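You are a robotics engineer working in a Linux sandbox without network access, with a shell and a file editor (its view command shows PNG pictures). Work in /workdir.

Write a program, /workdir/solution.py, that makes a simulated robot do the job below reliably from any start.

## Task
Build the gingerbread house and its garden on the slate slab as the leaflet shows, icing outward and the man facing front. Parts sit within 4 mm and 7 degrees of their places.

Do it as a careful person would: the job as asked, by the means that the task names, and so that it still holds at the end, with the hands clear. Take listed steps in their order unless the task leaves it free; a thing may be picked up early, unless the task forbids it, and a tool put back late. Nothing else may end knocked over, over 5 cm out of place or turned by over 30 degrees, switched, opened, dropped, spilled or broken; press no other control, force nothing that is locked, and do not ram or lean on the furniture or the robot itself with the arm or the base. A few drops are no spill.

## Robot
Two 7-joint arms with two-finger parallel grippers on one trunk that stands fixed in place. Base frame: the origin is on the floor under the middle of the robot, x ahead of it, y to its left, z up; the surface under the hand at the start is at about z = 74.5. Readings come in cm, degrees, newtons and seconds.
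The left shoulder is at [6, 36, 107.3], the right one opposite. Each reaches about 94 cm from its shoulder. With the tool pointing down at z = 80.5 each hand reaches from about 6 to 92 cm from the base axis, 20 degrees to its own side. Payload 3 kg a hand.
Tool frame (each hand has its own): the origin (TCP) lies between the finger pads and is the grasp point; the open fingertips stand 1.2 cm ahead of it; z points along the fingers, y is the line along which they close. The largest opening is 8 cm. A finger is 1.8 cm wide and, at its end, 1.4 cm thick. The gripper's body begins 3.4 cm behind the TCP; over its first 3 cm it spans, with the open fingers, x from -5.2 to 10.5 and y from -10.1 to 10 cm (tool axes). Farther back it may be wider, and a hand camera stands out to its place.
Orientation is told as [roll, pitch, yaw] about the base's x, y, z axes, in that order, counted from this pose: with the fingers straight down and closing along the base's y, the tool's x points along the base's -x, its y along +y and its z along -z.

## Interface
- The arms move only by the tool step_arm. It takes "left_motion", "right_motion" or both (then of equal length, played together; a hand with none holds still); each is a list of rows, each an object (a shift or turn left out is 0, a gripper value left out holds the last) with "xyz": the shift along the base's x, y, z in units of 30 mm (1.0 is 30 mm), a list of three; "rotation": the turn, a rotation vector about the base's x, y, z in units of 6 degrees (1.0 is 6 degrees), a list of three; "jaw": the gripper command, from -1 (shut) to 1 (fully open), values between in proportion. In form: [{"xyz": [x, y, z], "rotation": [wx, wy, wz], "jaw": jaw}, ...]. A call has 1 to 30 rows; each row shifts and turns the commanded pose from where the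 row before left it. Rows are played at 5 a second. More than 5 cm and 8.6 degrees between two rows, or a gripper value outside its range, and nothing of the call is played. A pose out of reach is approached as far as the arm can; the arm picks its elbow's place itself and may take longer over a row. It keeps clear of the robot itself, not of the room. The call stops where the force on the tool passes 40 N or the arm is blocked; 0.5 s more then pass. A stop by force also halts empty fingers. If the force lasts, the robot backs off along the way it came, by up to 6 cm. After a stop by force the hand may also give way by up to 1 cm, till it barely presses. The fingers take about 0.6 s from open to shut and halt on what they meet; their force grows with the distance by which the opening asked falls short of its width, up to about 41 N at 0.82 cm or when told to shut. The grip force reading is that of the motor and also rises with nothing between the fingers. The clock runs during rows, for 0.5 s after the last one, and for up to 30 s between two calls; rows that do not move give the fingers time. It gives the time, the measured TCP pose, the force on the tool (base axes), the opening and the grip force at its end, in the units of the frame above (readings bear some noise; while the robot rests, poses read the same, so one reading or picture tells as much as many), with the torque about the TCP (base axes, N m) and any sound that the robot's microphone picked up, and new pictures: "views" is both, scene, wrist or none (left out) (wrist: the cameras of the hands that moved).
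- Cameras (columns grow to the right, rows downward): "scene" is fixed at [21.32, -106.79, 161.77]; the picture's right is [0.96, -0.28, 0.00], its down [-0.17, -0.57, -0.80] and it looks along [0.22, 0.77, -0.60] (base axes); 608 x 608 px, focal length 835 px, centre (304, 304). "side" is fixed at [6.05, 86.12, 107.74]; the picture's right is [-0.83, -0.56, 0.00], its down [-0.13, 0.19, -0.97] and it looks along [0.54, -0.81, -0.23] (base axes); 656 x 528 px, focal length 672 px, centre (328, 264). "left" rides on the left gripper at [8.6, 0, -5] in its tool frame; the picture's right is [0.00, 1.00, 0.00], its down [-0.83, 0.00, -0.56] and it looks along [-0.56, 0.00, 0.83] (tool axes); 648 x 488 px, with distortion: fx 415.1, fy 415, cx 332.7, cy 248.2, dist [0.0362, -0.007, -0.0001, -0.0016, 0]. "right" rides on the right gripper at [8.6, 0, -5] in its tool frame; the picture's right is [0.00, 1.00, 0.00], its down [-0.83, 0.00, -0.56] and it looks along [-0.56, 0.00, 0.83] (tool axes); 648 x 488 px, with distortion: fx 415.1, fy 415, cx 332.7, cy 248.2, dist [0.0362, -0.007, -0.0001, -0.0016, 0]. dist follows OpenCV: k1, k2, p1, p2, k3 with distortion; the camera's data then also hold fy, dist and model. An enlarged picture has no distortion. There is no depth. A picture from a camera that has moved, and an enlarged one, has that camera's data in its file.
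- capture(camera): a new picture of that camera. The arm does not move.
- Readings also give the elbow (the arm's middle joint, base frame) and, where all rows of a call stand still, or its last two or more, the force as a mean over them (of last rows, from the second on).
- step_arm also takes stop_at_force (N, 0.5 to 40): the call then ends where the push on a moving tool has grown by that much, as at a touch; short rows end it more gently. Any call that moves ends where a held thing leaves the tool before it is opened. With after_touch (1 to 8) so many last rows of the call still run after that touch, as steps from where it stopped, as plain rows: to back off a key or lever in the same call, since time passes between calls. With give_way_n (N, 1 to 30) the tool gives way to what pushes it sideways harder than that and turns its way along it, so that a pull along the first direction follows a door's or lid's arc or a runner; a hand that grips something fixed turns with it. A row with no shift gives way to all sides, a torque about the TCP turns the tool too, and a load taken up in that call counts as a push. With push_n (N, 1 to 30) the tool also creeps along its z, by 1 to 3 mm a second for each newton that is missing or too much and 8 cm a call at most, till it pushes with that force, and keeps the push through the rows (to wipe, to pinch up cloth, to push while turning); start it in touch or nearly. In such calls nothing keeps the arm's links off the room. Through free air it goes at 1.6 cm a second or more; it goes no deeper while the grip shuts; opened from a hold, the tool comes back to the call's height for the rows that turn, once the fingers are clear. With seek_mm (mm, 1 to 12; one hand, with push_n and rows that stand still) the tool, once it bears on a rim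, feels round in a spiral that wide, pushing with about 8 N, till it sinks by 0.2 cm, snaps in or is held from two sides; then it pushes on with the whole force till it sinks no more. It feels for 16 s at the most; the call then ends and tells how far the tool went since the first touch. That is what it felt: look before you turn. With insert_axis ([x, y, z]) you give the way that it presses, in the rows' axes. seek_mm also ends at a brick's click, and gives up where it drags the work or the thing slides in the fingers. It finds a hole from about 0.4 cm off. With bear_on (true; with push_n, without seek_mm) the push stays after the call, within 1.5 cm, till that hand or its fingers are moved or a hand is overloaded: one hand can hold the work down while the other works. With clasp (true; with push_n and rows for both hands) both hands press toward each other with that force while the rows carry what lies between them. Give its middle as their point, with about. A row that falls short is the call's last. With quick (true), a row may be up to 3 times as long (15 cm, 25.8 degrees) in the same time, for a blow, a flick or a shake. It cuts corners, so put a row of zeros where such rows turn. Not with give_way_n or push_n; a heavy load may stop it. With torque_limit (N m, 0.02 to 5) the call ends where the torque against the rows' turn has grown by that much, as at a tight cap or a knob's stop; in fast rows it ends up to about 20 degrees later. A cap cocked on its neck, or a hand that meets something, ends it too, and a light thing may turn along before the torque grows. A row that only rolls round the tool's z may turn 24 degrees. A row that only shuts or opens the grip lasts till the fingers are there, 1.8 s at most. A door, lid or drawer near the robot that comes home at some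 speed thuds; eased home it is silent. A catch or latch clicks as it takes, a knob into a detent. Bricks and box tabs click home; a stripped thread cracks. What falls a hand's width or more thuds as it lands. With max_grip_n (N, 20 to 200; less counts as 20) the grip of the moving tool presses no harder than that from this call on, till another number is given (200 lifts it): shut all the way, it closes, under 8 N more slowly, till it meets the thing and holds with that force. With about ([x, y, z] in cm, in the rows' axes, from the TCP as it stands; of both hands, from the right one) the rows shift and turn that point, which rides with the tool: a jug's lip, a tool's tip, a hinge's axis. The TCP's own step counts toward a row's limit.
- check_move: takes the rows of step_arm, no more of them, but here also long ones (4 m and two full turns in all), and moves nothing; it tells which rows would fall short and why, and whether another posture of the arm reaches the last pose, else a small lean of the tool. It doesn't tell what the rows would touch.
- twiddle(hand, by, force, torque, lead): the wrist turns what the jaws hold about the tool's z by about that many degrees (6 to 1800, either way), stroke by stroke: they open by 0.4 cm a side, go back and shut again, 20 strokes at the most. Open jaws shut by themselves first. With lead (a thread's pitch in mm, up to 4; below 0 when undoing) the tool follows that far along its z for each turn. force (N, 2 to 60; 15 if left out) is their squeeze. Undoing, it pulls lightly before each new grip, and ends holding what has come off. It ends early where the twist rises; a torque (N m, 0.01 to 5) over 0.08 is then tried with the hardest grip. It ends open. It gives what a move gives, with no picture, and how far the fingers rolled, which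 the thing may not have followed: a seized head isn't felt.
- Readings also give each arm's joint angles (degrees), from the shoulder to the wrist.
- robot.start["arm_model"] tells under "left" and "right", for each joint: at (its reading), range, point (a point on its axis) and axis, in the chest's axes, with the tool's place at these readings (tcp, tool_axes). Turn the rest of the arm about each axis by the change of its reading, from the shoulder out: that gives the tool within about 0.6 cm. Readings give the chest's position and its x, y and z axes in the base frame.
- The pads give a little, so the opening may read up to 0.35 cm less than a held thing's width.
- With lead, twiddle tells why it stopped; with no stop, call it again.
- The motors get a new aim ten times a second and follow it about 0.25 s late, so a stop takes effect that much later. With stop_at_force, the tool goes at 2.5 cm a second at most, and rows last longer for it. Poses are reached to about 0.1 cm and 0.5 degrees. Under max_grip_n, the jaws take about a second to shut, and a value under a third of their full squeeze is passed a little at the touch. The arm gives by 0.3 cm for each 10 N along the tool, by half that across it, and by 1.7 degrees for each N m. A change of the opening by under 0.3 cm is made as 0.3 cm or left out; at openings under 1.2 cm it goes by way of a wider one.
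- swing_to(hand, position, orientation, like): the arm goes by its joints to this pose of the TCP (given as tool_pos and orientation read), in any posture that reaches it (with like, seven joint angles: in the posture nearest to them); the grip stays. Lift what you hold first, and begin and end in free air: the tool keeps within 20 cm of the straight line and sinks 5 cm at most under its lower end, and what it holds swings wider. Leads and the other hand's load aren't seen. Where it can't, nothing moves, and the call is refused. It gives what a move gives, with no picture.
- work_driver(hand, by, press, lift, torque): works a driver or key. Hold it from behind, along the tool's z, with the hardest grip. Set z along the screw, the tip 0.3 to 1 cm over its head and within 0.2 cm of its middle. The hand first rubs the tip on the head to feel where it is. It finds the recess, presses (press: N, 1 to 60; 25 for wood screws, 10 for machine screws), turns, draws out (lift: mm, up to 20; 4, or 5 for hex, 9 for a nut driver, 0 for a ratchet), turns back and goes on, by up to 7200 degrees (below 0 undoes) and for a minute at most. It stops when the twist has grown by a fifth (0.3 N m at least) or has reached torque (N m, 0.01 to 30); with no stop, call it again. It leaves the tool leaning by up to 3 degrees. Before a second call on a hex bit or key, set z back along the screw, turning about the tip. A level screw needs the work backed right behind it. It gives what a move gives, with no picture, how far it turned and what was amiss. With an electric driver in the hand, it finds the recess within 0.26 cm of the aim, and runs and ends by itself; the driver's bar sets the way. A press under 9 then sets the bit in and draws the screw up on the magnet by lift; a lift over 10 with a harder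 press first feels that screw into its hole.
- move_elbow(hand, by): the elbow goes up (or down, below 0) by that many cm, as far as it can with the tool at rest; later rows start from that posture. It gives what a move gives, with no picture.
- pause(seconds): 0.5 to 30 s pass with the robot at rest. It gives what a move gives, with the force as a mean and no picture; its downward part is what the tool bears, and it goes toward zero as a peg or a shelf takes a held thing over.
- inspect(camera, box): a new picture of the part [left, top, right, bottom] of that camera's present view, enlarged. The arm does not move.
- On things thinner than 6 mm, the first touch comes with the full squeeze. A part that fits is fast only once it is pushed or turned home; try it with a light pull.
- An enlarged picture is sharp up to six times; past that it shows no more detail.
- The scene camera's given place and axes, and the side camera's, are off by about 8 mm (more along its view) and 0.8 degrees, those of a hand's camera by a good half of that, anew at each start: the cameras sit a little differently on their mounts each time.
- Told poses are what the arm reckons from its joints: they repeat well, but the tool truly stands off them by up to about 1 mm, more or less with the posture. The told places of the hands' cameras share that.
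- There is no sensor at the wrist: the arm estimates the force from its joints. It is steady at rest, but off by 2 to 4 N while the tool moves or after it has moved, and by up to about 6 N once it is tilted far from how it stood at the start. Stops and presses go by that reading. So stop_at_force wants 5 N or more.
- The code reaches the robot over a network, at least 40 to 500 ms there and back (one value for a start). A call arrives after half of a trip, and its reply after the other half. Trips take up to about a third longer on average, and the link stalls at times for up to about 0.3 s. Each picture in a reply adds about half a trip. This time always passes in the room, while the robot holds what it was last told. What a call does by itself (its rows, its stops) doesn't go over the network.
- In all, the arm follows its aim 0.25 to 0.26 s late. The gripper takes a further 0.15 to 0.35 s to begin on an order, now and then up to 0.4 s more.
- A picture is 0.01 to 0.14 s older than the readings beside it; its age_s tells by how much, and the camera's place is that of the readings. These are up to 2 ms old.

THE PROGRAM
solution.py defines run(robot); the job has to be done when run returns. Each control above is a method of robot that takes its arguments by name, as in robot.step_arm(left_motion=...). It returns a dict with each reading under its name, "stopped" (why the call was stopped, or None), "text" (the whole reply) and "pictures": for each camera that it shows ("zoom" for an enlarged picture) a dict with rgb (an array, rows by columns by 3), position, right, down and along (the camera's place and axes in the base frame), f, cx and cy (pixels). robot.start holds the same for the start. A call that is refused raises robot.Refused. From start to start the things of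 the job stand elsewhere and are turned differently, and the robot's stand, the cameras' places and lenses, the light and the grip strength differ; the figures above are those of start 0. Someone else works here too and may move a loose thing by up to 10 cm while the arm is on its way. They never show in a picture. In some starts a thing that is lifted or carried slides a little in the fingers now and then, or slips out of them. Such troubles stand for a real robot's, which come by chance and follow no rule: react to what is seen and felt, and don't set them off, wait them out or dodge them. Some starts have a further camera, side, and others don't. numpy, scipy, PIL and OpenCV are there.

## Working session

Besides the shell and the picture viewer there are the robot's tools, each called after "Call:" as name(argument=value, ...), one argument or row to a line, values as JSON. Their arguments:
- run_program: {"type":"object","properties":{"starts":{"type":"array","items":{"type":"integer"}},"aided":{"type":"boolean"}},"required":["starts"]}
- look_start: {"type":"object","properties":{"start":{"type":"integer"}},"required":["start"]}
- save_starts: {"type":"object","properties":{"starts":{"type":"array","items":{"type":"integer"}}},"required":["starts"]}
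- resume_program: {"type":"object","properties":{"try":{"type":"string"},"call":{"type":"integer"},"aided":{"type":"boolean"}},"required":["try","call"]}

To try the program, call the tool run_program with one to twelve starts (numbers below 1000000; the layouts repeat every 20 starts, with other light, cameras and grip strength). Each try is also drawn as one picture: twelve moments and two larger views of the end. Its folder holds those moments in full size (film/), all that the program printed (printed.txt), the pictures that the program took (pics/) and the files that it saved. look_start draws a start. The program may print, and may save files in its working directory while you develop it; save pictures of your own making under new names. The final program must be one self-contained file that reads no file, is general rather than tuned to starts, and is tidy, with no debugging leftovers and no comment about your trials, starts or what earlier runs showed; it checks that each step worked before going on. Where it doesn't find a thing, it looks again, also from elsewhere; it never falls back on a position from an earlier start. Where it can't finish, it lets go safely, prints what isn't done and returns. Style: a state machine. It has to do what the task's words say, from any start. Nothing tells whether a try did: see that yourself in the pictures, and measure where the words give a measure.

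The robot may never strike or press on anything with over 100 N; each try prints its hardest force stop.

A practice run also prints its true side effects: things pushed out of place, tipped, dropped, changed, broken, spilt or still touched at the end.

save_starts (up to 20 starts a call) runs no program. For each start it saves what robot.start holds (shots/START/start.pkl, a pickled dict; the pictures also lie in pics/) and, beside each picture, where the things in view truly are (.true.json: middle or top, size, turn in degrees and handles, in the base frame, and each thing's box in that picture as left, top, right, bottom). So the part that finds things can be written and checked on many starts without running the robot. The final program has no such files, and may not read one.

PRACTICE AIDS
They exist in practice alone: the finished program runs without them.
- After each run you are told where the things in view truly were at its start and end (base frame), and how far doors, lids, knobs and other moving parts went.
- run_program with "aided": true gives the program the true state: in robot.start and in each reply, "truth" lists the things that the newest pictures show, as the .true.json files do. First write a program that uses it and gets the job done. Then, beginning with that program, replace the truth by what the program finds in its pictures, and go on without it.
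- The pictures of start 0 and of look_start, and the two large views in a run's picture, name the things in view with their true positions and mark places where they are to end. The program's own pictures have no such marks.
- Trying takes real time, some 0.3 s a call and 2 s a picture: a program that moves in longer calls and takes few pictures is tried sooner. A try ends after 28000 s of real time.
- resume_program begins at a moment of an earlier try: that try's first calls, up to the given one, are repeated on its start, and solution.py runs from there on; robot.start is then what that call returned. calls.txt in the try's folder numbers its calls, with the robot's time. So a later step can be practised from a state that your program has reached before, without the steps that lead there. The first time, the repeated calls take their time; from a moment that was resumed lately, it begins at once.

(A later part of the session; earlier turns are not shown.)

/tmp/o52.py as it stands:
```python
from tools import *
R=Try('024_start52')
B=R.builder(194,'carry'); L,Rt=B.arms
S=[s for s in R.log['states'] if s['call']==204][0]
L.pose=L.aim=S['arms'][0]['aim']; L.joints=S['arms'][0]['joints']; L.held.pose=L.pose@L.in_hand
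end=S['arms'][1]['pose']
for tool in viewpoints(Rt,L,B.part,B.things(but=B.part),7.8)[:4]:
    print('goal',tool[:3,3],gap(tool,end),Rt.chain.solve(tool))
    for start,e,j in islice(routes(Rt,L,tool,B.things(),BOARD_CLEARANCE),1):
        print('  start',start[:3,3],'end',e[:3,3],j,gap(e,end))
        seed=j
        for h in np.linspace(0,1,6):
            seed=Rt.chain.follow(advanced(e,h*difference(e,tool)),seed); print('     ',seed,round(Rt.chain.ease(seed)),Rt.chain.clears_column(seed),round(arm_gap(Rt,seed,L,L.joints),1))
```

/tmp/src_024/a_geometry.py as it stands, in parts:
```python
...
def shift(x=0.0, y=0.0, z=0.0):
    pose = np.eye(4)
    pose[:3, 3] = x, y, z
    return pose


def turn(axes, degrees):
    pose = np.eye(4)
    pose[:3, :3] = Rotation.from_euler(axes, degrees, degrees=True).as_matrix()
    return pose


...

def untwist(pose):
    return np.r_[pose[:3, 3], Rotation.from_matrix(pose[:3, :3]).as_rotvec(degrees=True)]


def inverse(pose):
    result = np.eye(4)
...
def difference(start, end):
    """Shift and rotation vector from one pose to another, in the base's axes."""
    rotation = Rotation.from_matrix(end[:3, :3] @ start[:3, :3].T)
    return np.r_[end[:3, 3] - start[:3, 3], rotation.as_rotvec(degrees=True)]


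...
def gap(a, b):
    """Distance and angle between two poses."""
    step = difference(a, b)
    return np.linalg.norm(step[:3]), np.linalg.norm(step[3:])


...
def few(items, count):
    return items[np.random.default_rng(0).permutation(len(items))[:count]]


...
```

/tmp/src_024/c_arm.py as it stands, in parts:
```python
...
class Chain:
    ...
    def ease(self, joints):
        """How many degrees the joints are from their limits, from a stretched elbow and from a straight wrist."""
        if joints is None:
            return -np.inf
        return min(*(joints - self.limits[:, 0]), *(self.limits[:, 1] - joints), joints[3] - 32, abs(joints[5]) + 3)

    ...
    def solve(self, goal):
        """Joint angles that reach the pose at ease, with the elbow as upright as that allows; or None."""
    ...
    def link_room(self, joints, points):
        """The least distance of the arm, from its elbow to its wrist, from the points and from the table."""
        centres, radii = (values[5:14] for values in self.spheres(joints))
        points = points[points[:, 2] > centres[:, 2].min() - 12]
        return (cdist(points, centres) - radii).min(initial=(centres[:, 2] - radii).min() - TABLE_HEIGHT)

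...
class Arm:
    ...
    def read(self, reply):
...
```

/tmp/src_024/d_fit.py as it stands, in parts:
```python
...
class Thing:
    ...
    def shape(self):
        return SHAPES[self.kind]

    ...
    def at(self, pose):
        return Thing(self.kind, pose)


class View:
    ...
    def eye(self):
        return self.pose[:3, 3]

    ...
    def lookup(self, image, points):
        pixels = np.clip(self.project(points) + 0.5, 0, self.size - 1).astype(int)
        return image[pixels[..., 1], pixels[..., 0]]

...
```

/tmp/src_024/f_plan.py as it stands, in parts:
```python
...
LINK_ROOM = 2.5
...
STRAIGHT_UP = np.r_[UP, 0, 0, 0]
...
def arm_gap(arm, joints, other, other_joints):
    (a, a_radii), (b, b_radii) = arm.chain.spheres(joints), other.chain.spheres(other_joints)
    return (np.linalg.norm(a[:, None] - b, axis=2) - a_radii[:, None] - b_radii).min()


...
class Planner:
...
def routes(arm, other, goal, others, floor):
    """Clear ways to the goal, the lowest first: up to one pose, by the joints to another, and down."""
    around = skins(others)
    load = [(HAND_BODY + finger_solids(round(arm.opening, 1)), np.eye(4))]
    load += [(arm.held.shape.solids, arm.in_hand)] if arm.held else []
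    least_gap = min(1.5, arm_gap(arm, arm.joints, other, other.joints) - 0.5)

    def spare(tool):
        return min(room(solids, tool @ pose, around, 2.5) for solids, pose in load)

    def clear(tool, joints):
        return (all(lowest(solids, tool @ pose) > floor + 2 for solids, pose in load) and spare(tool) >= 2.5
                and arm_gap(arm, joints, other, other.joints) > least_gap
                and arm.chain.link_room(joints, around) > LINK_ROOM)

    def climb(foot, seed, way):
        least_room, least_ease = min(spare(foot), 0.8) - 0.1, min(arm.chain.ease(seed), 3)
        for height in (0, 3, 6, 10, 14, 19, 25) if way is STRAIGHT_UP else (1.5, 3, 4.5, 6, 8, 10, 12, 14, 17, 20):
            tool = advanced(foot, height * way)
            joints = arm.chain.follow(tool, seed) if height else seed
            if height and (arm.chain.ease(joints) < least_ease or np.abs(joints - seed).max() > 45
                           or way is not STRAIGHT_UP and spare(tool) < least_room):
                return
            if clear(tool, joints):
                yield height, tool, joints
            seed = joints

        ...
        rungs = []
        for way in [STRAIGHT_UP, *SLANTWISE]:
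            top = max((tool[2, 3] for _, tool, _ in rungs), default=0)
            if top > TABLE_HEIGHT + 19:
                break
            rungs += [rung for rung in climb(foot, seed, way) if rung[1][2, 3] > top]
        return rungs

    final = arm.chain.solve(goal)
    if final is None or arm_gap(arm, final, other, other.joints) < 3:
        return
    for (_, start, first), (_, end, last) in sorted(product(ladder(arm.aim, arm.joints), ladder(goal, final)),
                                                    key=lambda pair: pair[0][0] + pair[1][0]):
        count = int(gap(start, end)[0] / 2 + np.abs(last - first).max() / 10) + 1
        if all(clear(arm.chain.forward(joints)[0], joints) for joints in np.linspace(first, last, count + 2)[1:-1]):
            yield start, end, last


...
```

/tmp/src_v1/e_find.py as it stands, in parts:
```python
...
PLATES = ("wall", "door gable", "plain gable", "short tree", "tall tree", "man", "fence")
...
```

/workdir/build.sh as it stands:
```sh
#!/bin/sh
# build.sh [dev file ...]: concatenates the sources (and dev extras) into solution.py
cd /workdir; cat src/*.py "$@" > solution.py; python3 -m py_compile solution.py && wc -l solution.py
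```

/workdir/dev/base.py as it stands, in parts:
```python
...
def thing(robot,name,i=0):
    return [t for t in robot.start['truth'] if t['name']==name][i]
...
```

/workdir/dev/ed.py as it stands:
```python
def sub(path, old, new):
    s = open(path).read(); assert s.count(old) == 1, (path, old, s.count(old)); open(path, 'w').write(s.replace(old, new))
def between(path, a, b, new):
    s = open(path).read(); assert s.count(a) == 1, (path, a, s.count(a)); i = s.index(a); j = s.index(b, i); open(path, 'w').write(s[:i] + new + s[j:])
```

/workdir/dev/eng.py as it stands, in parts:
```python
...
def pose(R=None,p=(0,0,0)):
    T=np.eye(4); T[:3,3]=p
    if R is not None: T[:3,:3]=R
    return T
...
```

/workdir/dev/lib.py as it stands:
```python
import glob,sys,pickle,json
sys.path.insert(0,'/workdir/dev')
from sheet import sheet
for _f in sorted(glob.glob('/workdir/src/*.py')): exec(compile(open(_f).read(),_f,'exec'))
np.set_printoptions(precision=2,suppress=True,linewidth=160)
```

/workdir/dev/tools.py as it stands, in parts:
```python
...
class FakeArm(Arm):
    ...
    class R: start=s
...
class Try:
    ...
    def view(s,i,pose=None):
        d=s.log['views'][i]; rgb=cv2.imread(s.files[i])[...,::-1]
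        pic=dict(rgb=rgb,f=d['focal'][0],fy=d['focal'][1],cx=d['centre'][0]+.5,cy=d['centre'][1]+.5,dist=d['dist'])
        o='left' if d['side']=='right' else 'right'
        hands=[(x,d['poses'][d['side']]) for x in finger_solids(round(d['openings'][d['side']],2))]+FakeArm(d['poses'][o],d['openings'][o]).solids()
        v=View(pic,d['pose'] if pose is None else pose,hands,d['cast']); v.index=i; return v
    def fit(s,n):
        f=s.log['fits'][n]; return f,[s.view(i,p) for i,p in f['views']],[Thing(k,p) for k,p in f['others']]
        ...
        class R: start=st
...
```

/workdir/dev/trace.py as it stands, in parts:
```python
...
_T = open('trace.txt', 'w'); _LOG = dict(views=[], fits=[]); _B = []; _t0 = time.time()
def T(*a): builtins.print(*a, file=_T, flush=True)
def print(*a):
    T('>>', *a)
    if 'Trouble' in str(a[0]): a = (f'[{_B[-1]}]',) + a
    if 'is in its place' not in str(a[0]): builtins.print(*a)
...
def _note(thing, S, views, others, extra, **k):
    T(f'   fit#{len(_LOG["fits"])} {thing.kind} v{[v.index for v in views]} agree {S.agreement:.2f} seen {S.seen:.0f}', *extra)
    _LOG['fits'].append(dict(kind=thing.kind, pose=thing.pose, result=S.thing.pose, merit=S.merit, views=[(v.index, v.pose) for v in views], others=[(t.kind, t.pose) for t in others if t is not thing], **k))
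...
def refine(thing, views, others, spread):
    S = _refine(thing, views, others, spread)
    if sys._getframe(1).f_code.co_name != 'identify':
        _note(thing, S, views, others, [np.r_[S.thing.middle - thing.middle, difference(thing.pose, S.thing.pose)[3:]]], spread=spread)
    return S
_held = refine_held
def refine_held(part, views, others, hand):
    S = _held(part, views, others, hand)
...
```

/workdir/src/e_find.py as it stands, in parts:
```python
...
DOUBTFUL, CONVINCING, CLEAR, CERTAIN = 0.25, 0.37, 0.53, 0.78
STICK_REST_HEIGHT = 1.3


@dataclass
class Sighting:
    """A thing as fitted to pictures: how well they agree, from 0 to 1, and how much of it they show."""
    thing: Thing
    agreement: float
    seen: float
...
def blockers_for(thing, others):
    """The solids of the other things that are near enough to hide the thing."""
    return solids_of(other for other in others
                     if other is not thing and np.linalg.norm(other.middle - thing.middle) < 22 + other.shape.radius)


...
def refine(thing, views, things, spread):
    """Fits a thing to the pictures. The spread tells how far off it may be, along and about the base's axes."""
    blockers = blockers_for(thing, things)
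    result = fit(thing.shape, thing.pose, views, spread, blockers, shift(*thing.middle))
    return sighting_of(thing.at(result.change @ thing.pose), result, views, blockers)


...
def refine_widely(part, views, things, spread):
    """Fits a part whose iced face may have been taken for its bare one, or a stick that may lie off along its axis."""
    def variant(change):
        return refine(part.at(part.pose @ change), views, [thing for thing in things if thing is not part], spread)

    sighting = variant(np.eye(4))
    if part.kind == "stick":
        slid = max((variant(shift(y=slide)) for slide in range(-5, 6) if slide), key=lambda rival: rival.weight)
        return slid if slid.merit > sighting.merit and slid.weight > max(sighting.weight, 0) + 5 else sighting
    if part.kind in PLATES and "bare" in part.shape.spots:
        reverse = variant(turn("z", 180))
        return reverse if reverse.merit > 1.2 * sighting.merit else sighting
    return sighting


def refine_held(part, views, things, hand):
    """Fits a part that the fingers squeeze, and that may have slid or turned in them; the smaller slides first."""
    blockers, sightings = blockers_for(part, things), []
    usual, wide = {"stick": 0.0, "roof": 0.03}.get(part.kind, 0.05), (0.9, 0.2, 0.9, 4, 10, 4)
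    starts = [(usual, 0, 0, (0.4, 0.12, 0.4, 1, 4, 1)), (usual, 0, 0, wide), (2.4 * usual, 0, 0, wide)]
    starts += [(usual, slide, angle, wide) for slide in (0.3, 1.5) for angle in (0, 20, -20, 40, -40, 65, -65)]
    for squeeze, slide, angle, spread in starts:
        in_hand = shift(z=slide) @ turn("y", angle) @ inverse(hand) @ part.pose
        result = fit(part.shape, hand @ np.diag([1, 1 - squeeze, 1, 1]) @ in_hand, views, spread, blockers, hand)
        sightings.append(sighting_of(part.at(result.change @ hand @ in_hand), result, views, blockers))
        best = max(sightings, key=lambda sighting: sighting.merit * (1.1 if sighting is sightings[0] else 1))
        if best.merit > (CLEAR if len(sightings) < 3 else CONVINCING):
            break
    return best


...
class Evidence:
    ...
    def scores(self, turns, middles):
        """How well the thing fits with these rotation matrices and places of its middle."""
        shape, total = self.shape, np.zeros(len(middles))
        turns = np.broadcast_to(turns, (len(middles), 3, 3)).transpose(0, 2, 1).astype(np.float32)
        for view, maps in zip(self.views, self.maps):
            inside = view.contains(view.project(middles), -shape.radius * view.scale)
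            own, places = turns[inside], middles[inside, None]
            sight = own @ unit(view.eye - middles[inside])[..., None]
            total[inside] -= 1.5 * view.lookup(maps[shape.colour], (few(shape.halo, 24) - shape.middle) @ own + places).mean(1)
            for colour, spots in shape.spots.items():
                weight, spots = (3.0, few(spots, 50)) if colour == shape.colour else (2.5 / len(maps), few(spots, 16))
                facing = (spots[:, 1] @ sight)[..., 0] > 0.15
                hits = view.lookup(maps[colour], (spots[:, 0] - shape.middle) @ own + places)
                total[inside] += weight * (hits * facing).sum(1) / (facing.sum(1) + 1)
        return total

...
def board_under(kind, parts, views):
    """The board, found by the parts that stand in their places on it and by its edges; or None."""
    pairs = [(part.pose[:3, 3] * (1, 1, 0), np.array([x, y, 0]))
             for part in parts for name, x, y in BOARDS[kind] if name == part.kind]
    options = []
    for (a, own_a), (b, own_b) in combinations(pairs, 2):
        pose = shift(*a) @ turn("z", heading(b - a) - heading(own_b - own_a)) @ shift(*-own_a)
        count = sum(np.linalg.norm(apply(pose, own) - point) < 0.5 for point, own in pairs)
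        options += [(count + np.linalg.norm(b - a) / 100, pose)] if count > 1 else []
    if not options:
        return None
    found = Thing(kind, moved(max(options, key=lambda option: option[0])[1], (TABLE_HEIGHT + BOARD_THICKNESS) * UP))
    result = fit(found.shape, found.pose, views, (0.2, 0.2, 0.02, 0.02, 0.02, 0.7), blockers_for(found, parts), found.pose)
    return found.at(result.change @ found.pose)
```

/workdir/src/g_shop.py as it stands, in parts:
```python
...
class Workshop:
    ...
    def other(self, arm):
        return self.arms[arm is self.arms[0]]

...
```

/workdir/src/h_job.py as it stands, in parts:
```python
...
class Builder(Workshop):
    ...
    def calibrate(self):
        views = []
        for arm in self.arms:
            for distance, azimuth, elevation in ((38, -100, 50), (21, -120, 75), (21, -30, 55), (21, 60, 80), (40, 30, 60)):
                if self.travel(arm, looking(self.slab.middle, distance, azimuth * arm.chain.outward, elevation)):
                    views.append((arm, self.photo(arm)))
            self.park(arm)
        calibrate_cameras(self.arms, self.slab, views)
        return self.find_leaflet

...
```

```bash
cd /workdir; export PYTHONPATH=dev:/tmp:$PYTHONPATH; python3 - <<'E'
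from ed import *
p='/workdir/src/f_plan.py'
sub(p,'''    least_gap = min(1.5, arm_gap(arm, arm.joints, other, other.joints) - 0.5)

''','''
    def apart(joints):
        return arm_gap(arm, joints, other, other.joints)

''')
sub(p,'''                and arm_gap(arm, joints, other, other.joints) > least_gap
                and arm.chain.link_room(joints, around) > LINK_ROOM)
''','''                and apart(joints) > least_gap and arm.chain.link_room(joints, around) > LINK_ROOM)
''')
sub(p,'''        least_room, least_ease = min(spare(foot), 0.8) - 0.1, min(arm.chain.ease(seed), 3)
''','''        least_room, least_ease = min(spare(foot), 0.8) - 0.1, min(arm.chain.ease(seed), 3)
        least_apart = min(apart(seed) - 0.5, 2.5)
''')
sub(p,'''                           or way is not STRAIGHT_UP and spare(tool) < least_room):''','''                           or apart(joints) < least_apart or way is not STRAIGHT_UP and spare(tool) < least_room):''')
sub(p,'''    final = arm.chain.solve(goal)
    if final is None or arm_gap(arm, final, other, other.joints) < 3:''','''    final, least_gap = arm.chain.solve(goal), min(1.5, apart(arm.joints) - 0.5)
    if final is None or apart(final) < 3:''')
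E
python3 /tmp/o52.py | grep -v "^      "; awk 'length>120{print FILENAME": "FNR": "length}' src/*.py; python3 - <<'E'
import ast,re,glob
s=''.join(open(f).read() for f in sorted(glob.glob('/workdir/src/*.py')))
t=ast.parse(s); names=set()
for n in ast.walk(t):
    if isinstance(n,(ast.FunctionDef,ast.ClassDef)): names.add(n.name)
    if isinstance(n,ast.alias): names.add((n.asname or n.name).split('.')[0])
    if isinstance(n,ast.Name) and isinstance(n.ctx,ast.Store): names.add(n.id)
    if isinstance(n,ast.Attribute) and isinstance(n.ctx,ast.Store): names.add(n.attr)
    if isinstance(n,ast.arg): names.add(n.arg)
print([x for x in sorted(names) if len(re.findall(r'\b'+x+r'\b',s))<2])
E
```

```text
goal [ 41.06 -18.63 106.07] (np.float64(23.269915204012964), np.float64(42.51815584820147)) [ -4.85 -39.71  30.   156.82  32.67  47.72 -38.37]
  start [ 62.62 -29.05 100.93] end [ 41.06 -18.63 106.07] [ -4.85 -39.71  30.   156.82  32.67  47.72 -38.37] (np.float64(23.269915204012964), np.float64(42.51815584820147))
goal [ 32.13  -7.1  100.72] (np.float64(23.486781758382534), np.float64(0.10000919851038817)) [ 83.63 -32.85 -30.   160.73 -61.68  47.59  98.91]
goal [ 47.09 -20.46  97.34] (np.float64(33.519336817544854), np.float64(59.900000013932235)) [ -9.58 -17.07  30.   155.46  65.43  30.11 -94.66]
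  start [ 62.62 -29.05 100.93] end [ 47.09 -20.46  97.34] [ -9.58 -17.07  30.   155.46  65.43  30.11 -94.66] (np.float64(33.519336817544854), np.float64(59.900000013932235))
goal [ 43.47 -26.74 100.72] (np.float64(32.64478108300497), np.float64(59.900000013932235)) [-21.36 -34.09  30.   161.76  62.34  46.95 -97.4 ]
  start [ 62.62 -29.05 100.93] end [ 43.47 -26.74 100.72] [-21.36 -34.09  30.   161.76  62.34  46.95 -97.4 ] (np.float64(32.64478108300497), np.float64(59.900000013932235))
src/e_find.py: 200: 127
src/e_find.py: 318: 123
src/h_job.py: 99: 124
['__bool__', 'untwist']
```

```bash
cd /workdir; export PYTHONPATH=dev:/tmp:$PYTHONPATH; python3 - <<'E'
from ed import *
p='/workdir/src/e_find.py'
sub(p,'''STICK_REST_HEIGHT = 1.3
''','''STICK_REST_HEIGHT = 1.3
# Shifts after which a part still looks much the same.
SLIDES = {"stick": [shift(y=slide) for slide in range(-5, 6) if slide], "fence": [shift(x=-1.6), shift(x=1.6)]}
''')
sub(p,'''or a stick that may lie off along its axis."""''','''or that may lie off along its length."""''')
sub(p,'''    if part.kind == "stick":
        slid = max((variant(shift(y=slide)) for slide in range(-5, 6) if slide), key=lambda rival: rival.weight)
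''','''    if part.kind in SLIDES:
        slid = max(map(variant, SLIDES[part.kind]), key=lambda rival: rival.weight)
''')
sub(p,'''            total[inside] -= 1.5 * view.lookup(maps[shape.colour], (few(shape.halo, 24) - shape.middle) @ own + places).mean(1)
''','''            halo = (few(shape.halo, 24) - shape.middle) @ own + places
            total[inside] -= 1.5 * view.lookup(maps[shape.colour], halo).mean(1)
''')
sub(p,'''    result = fit(found.shape, found.pose, views, (0.2, 0.2, 0.02, 0.02, 0.02, 0.7), blockers_for(found, parts), found.pose)
''','''    spread = (0.2, 0.2, 0.02, 0.02, 0.02, 0.7)
    result = fit(found.shape, found.pose, views, spread, blockers_for(found, parts), found.pose)
''')
sub('/workdir/src/h_job.py','''        views = []
        for arm in self.arms:
            for distance, azimuth, elevation in ((38, -100, 50), (21, -120, 75), (21, -30, 55), (21, 60, 80), (40, 30, 60)):
''','''        views, directions = [], ((38, -100, 50), (21, -120, 75), (21, -30, 55), (21, 60, 80), (40, 30, 60))
        for arm in self.arms:
            for distance, azimuth, elevation in directions:
''')
u='''def untwist(pose):
    return np.r_[pose[:3, 3], Rotation.from_matrix(pose[:3, :3]).as_rotvec(degrees=True)]


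'''
sub('/workdir/src/a_geometry.py',u,'')
open('/workdir/dev/lib.py','a').write(u)
sub('/workdir/dev/trace.py','def T(*a)',u.rstrip()+'\ndef T(*a)')
E
cat > /tmp/fe.py <<'E'
from tools import *
for d in sorted(glob.glob('/workdir/runs/02[04]_*')):
    n=d.split('/')[-1]; R=Try(n); o=[]
    for k,f in enumerate(R.log['fits']):
        if f.get('kind')=='fence' and f['views'] and R.log['views'][f['views'][0][0]]['state'] in('check','locate'):
            f,V,O=R.fit(k); th=Thing(f['kind'],f['result']); w=th.at(th.pose@shift(x=1.6))
            r=refine(w,V,O,f['spread']); a=refine_widely(w,V,O,f['spread']); b=refine_widely(th,V,O,f['spread'])
            o.append(f"{f['merit']:.2f} wrong {r.merit:.2f} -> {gap(a.thing.pose,th.pose)[0]:.2f} {gap(b.thing.pose,th.pose)[0]:.2f}")
    print(n,' | '.join(o))
E
timeout 500 python3 /tmp/fe.py; ./build.sh dev/trace.py
```

```text
020_start32 0.88 wrong 0.47 -> 0.01 0.01 | 0.86 wrong 0.56 -> 0.00 0.00
020_start33 0.91 wrong 0.54 -> 0.09 0.09 | 0.84 wrong 0.47 -> 0.00 0.00
020_start34 0.88 wrong 0.43 -> 0.03 0.03 | 0.81 wrong 0.45 -> 0.00 0.00
020_start35 0.88 wrong 0.43 -> 0.03 0.03 | 0.87 wrong 0.50 -> 0.00 0.00
020_start36 0.91 wrong 0.45 -> 0.03 0.03 | 0.84 wrong 0.49 -> 0.00 0.00
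020_start37 0.86 wrong 0.46 -> 0.02 0.02 | 0.91 wrong 0.53 -> 0.04 0.04 | 0.65 wrong 0.42 -> 0.00 0.00
020_start38 0.89 wrong 0.43 -> 0.01 0.01 | 0.80 wrong 0.50 -> 0.00 0.00
020_start39 0.92 wrong 0.45 -> 0.00 0.00 | 0.81 wrong 0.47 -> 0.00 0.00
020_start40 0.87 wrong 0.45 -> 0.02 0.02 | 0.82 wrong 0.44 -> 0.00 0.00
020_start41 0.90 wrong 0.48 -> 0.04 0.04 | 0.86 wrong 0.50 -> 0.00 0.00
020_start42 0.90 wrong 0.44 -> 0.02 0.02 | 0.82 wrong 0.46 -> 0.00 0.00
020_start43 0.90 wrong 0.44 -> 0.06 0.06 | 0.85 wrong 0.46 -> 0.00 0.00
024_start52 0.90 wrong 0.48 -> 0.06 0.06 | 0.72 wrong 0.39 -> 0.17 0.17 | 0.79 wrong 0.48 -> 0.03 0.03
024_start55 0.90 wrong 0.43 -> 0.01 0.01 | 0.74 wrong 0.36 -> 0.06 0.06 | 0.78 wrong 0.42 -> 0.00 0.00
024_start56 0.86 wrong 0.42 -> 0.01 0.01 | 0.85 wrong 0.41 -> 0.03 0.03 | 0.82 wrong 0.49 -> 0.01 0.01
024_start58 0.90 wrong 0.43 -> 0.01 0.01 | 0.86 wrong 0.44 -> 0.01 0.01 | 0.81 wrong 0.45 -> 0.00 0.00
2439 solution.py
```

```bash
cd /workdir; export PYTHONPATH=dev:/tmp:$PYTHONPATH; cat > /tmp/wm.py <<'E'
from tools import *
res=defaultdict(list)
for d in sorted(glob.glob('/workdir/runs/020_*'))[int(sys.argv[1])::4]:
    n=d.split('/')[-1]; R=Try(n)
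    for k,f in enumerate(R.log['fits']):
        if f.get('kind') not in (None,'slab','stick','fence') and f['views'] and f['merit']>.5 and 'spread' in f and R.log['views'][f['views'][0][0]]['state'] in('check','locate'):
            f,V,O=R.fit(k); th=Thing(f['kind'],f['result']); best=(0,0)
            for s in (-2.4,-1.4,-0.8,0.8,1.4,2.4):
                r=refine(th.at(th.pose@(shift(y=s) if th.kind=='roof' else shift(x=s))),V,O,f['spread']); g=np.linalg.norm(r.thing.middle-th.middle)
                if g>0.3: best=max(best,(round(float(r.merit),2),round(float(g),1)))
            res[th.kind].append(best)
for k,v in res.items(): print(k,sorted(v)[::-1][:6],len(v))
E
(timeout 550 python3 /tmp/wm.py 0 > /tmp/a.txt & timeout 550 python3 /tmp/wm.py 2 > /tmp/b.txt; wait); cat /tmp/a.txt /tmp/b.txt
```

```text
wall [(0.41, 1.3), (0.26, 1.2), (0.25, 1.3), (0.24, 1.0), (0.23, 1.3), (0.21, 1.2)] 14
door gable [(0.29, 1.0), (0.23, 0.8), (0.13, 1.5), (0.12, 0.8), (0.12, 0.6), (0.09, 1.2)] 6
plain gable [(0.37, 1.1), (0.26, 0.6), (0.22, 0.7), (0.2, 0.7), (0.14, 2.1), (0.11, 1.0)] 6
roof [(0.41, 1.5), (0.4, 1.5), (0.39, 1.5), (0.39, 1.5), (0.37, 1.5), (0.34, 1.5)] 12
short tree [(0.25, 1.6), (0.25, 0.9), (0.24, 1.4), (0.24, 1.0), (0.24, 0.9), (0.22, 1.5)] 12
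tall tree [(0.35, 1.1), (0.24, 0.7), (0.21, 1.3), (0.2, 1.3), (0.18, 1.2), (0.18, 0.8)] 14
man [(0.25, 1.0), (0.25, 1.0), (0.18, 2.3), (0.11, 0.8), (0.09, 2.5), (0.08, 2.5)] 7
wall [(0.37, 2.1), (0.27, 1.2), (0.25, 1.3), (0.24, 1.3), (0.24, 1.2), (0.23, 1.0)] 12
door gable [(0.28, 0.7), (0.17, 1.1), (0.15, 1.1), (0.13, 1.2), (0.11, 2.1), (0.1, 0.9)] 6
plain gable [(0.38, 0.8), (0.34, 1.2), (0.29, 0.4), (0.16, 0.9), (0.13, 1.3), (0.12, 1.4)] 6
roof [(0.4, 1.5), (0.39, 1.5), (0.38, 1.5), (0.37, 1.5), (0.36, 1.5), (0.34, 1.5)] 12
short tree [(0.53, 0.9), (0.53, 0.4), (0.36, 1.6), (0.36, 0.9), (0.35, 0.8), (0.29, 1.2)] 12
tall tree [(0.21, 1.0), (0.2, 1.4), (0.2, 0.5), (0.19, 1.4), (0.19, 1.1), (0.17, 1.0)] 12
man [(0.53, 0.3), (0.25, 1.1), (0.19, 1.5), (0.19, 1.3), (0.15, 0.9), (0.12, 1.1)] 8
```

```bash
cd /workdir; export PYTHONPATH=dev:/tmp:$PYTHONPATH; python3 - <<'E'
from ed import *
p='/workdir/src/e_find.py'
between(p,'# Shifts after which','\n\n\n@dataclass\nclass Sighting','''# Shifts, either way, after which a part still looks much the same.
LOOK_ALIKE_SHIFTS = {**{kind: [(1.2, 0)] for kind in PLATES}, "fence": [(1.6, 0)], "roof": [(0, 1.5)],
                     "stick": [(0, length) for length in range(1, 6)]}''')
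between(p,'''    sighting = variant(np.eye(4))''','def refine_held','''    sighting = variant(np.eye(4))
    if part.kind in PLATES and "bare" in part.shape.spots:
        reverse = variant(turn("z", 180))
        if reverse.merit > 1.2 * sighting.merit:
            return reverse
    slid = max((variant(shift(side * x, side * y)) for x, y in LOOK_ALIKE_SHIFTS[part.kind] for side in (-1, 1)),
               key=lambda rival: rival.weight)
    return slid if slid.merit > sighting.merit and slid.weight > max(sighting.weight, 0) + 5 else sighting


''')
# trace: note only the outcome of refine_widely
sub('/workdir/dev/trace.py',"if sys._getframe(1).f_code.co_name != 'identify':","if sys._getframe(1).f_code.co_name not in ('identify', '<genexpr>', 'variant'):")
sub('/workdir/dev/trace.py',"_held = refine_held\n","""_widely = refine_widely
def refine_widely(thing, views, others, spread):
    S = _widely(thing, views, others, spread)
    _note(thing, S, views, others, [np.r_[S.thing.middle - thing.middle, difference(thing.pose, S.thing.pose)[3:]]], spread=spread)
    return S
_held = refine_held
""")
E
sed -n 1,10p src/e_find.py; grep -n "def refine_widely" -A16 src/e_find.py
cat > /tmp/ws.py <<'E'
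from tools import *
c=0
for n in sys.argv[1:]:
    R=Try(n)
    for k,f in enumerate(R.log['fits']):
        if f.get('kind') not in (None,'slab','leaflet') and f['views'] and f['merit']>.3 and 'spread' in f and R.log['views'][f['views'][0][0]]['state'] in('review','search','check','locate'):
            f,V,O=R.fit(k); th=Thing(f['kind'],f['pose']); r=refine_widely(th,V,O,f['spread']); c+=1
            g=np.linalg.norm(r.thing.middle-th.at(f['result']).middle)
            if g>0.2: print(n,k,f['kind'],R.log['views'][f['views'][0][0]]['state'],round(f['merit'],2),round(r.merit,2),round(g,2),flush=True)
print(c)
E
(timeout 550 python3 /tmp/ws.py 020_start32 020_start33 020_start35 024_start52 > /tmp/a.txt & timeout 550 python3 /tmp/ws.py 020_start36 020_start43 024_start55 024_start56 > /tmp/b.txt; wait); cat /tmp/a.txt /tmp/b.txt; ./build.sh dev/trace.py
```

```text
# ---------------------------------------------------------------- finding things

DOUBTFUL, CONVINCING, CLEAR, CERTAIN = 0.25, 0.37, 0.53, 0.78
STICK_REST_HEIGHT = 1.3
# Shifts, either way, after which a part still looks much the same.
LOOK_ALIKE_SHIFTS = {**{kind: [(1.2, 0)] for kind in PLATES}, "fence": [(1.6, 0)], "roof": [(0, 1.5)],
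                     "stick": [(0, length) for length in range(1, 6)]}

99:def refine_widely(part, views, things, spread):
100-    """Fits a part whose iced face may have been taken for its bare one, or that may lie off along its length."""
101-    def variant(change):
102-        return refine(part.at(part.pose @ change), views, [thing for thing in things if thing is not part], spread)
103-
104-    sighting = variant(np.eye(4))
105-    if part.kind in PLATES and "bare" in part.shape.spots:
106-        reverse = variant(turn("z", 180))
107-        if reverse.merit > 1.2 * sighting.merit:
108-            return reverse
109-    slid = max((variant(shift(side * x, side * y)) for x, y in LOOK_ALIKE_SHIFTS[part.kind] for side in (-1, 1)),
110-               key=lambda rival: rival.weight)
111-    return slid if slid.merit > sighting.merit and slid.weight > max(sighting.weight, 0) + 5 else sighting
112-
113-
114-def refine_held(part, views, things, hand):
115-    """Fits a part that the fingers squeeze, and that may have slid or turned in them; the smaller slides first."""
024_start52 133 plain gable locate 0.33 0.59 0.24
281
227
2445 solution.py
```

```bash
cd /workdir; ./build.sh; cp solution.py /tmp/final_025.py; cp -r src /tmp/src_025; awk 'length>120' solution.py; grep -n "open(\|pickle\|TODO" solution.py | grep -v is_in_the_open
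```

```text
2332 solution.py
```

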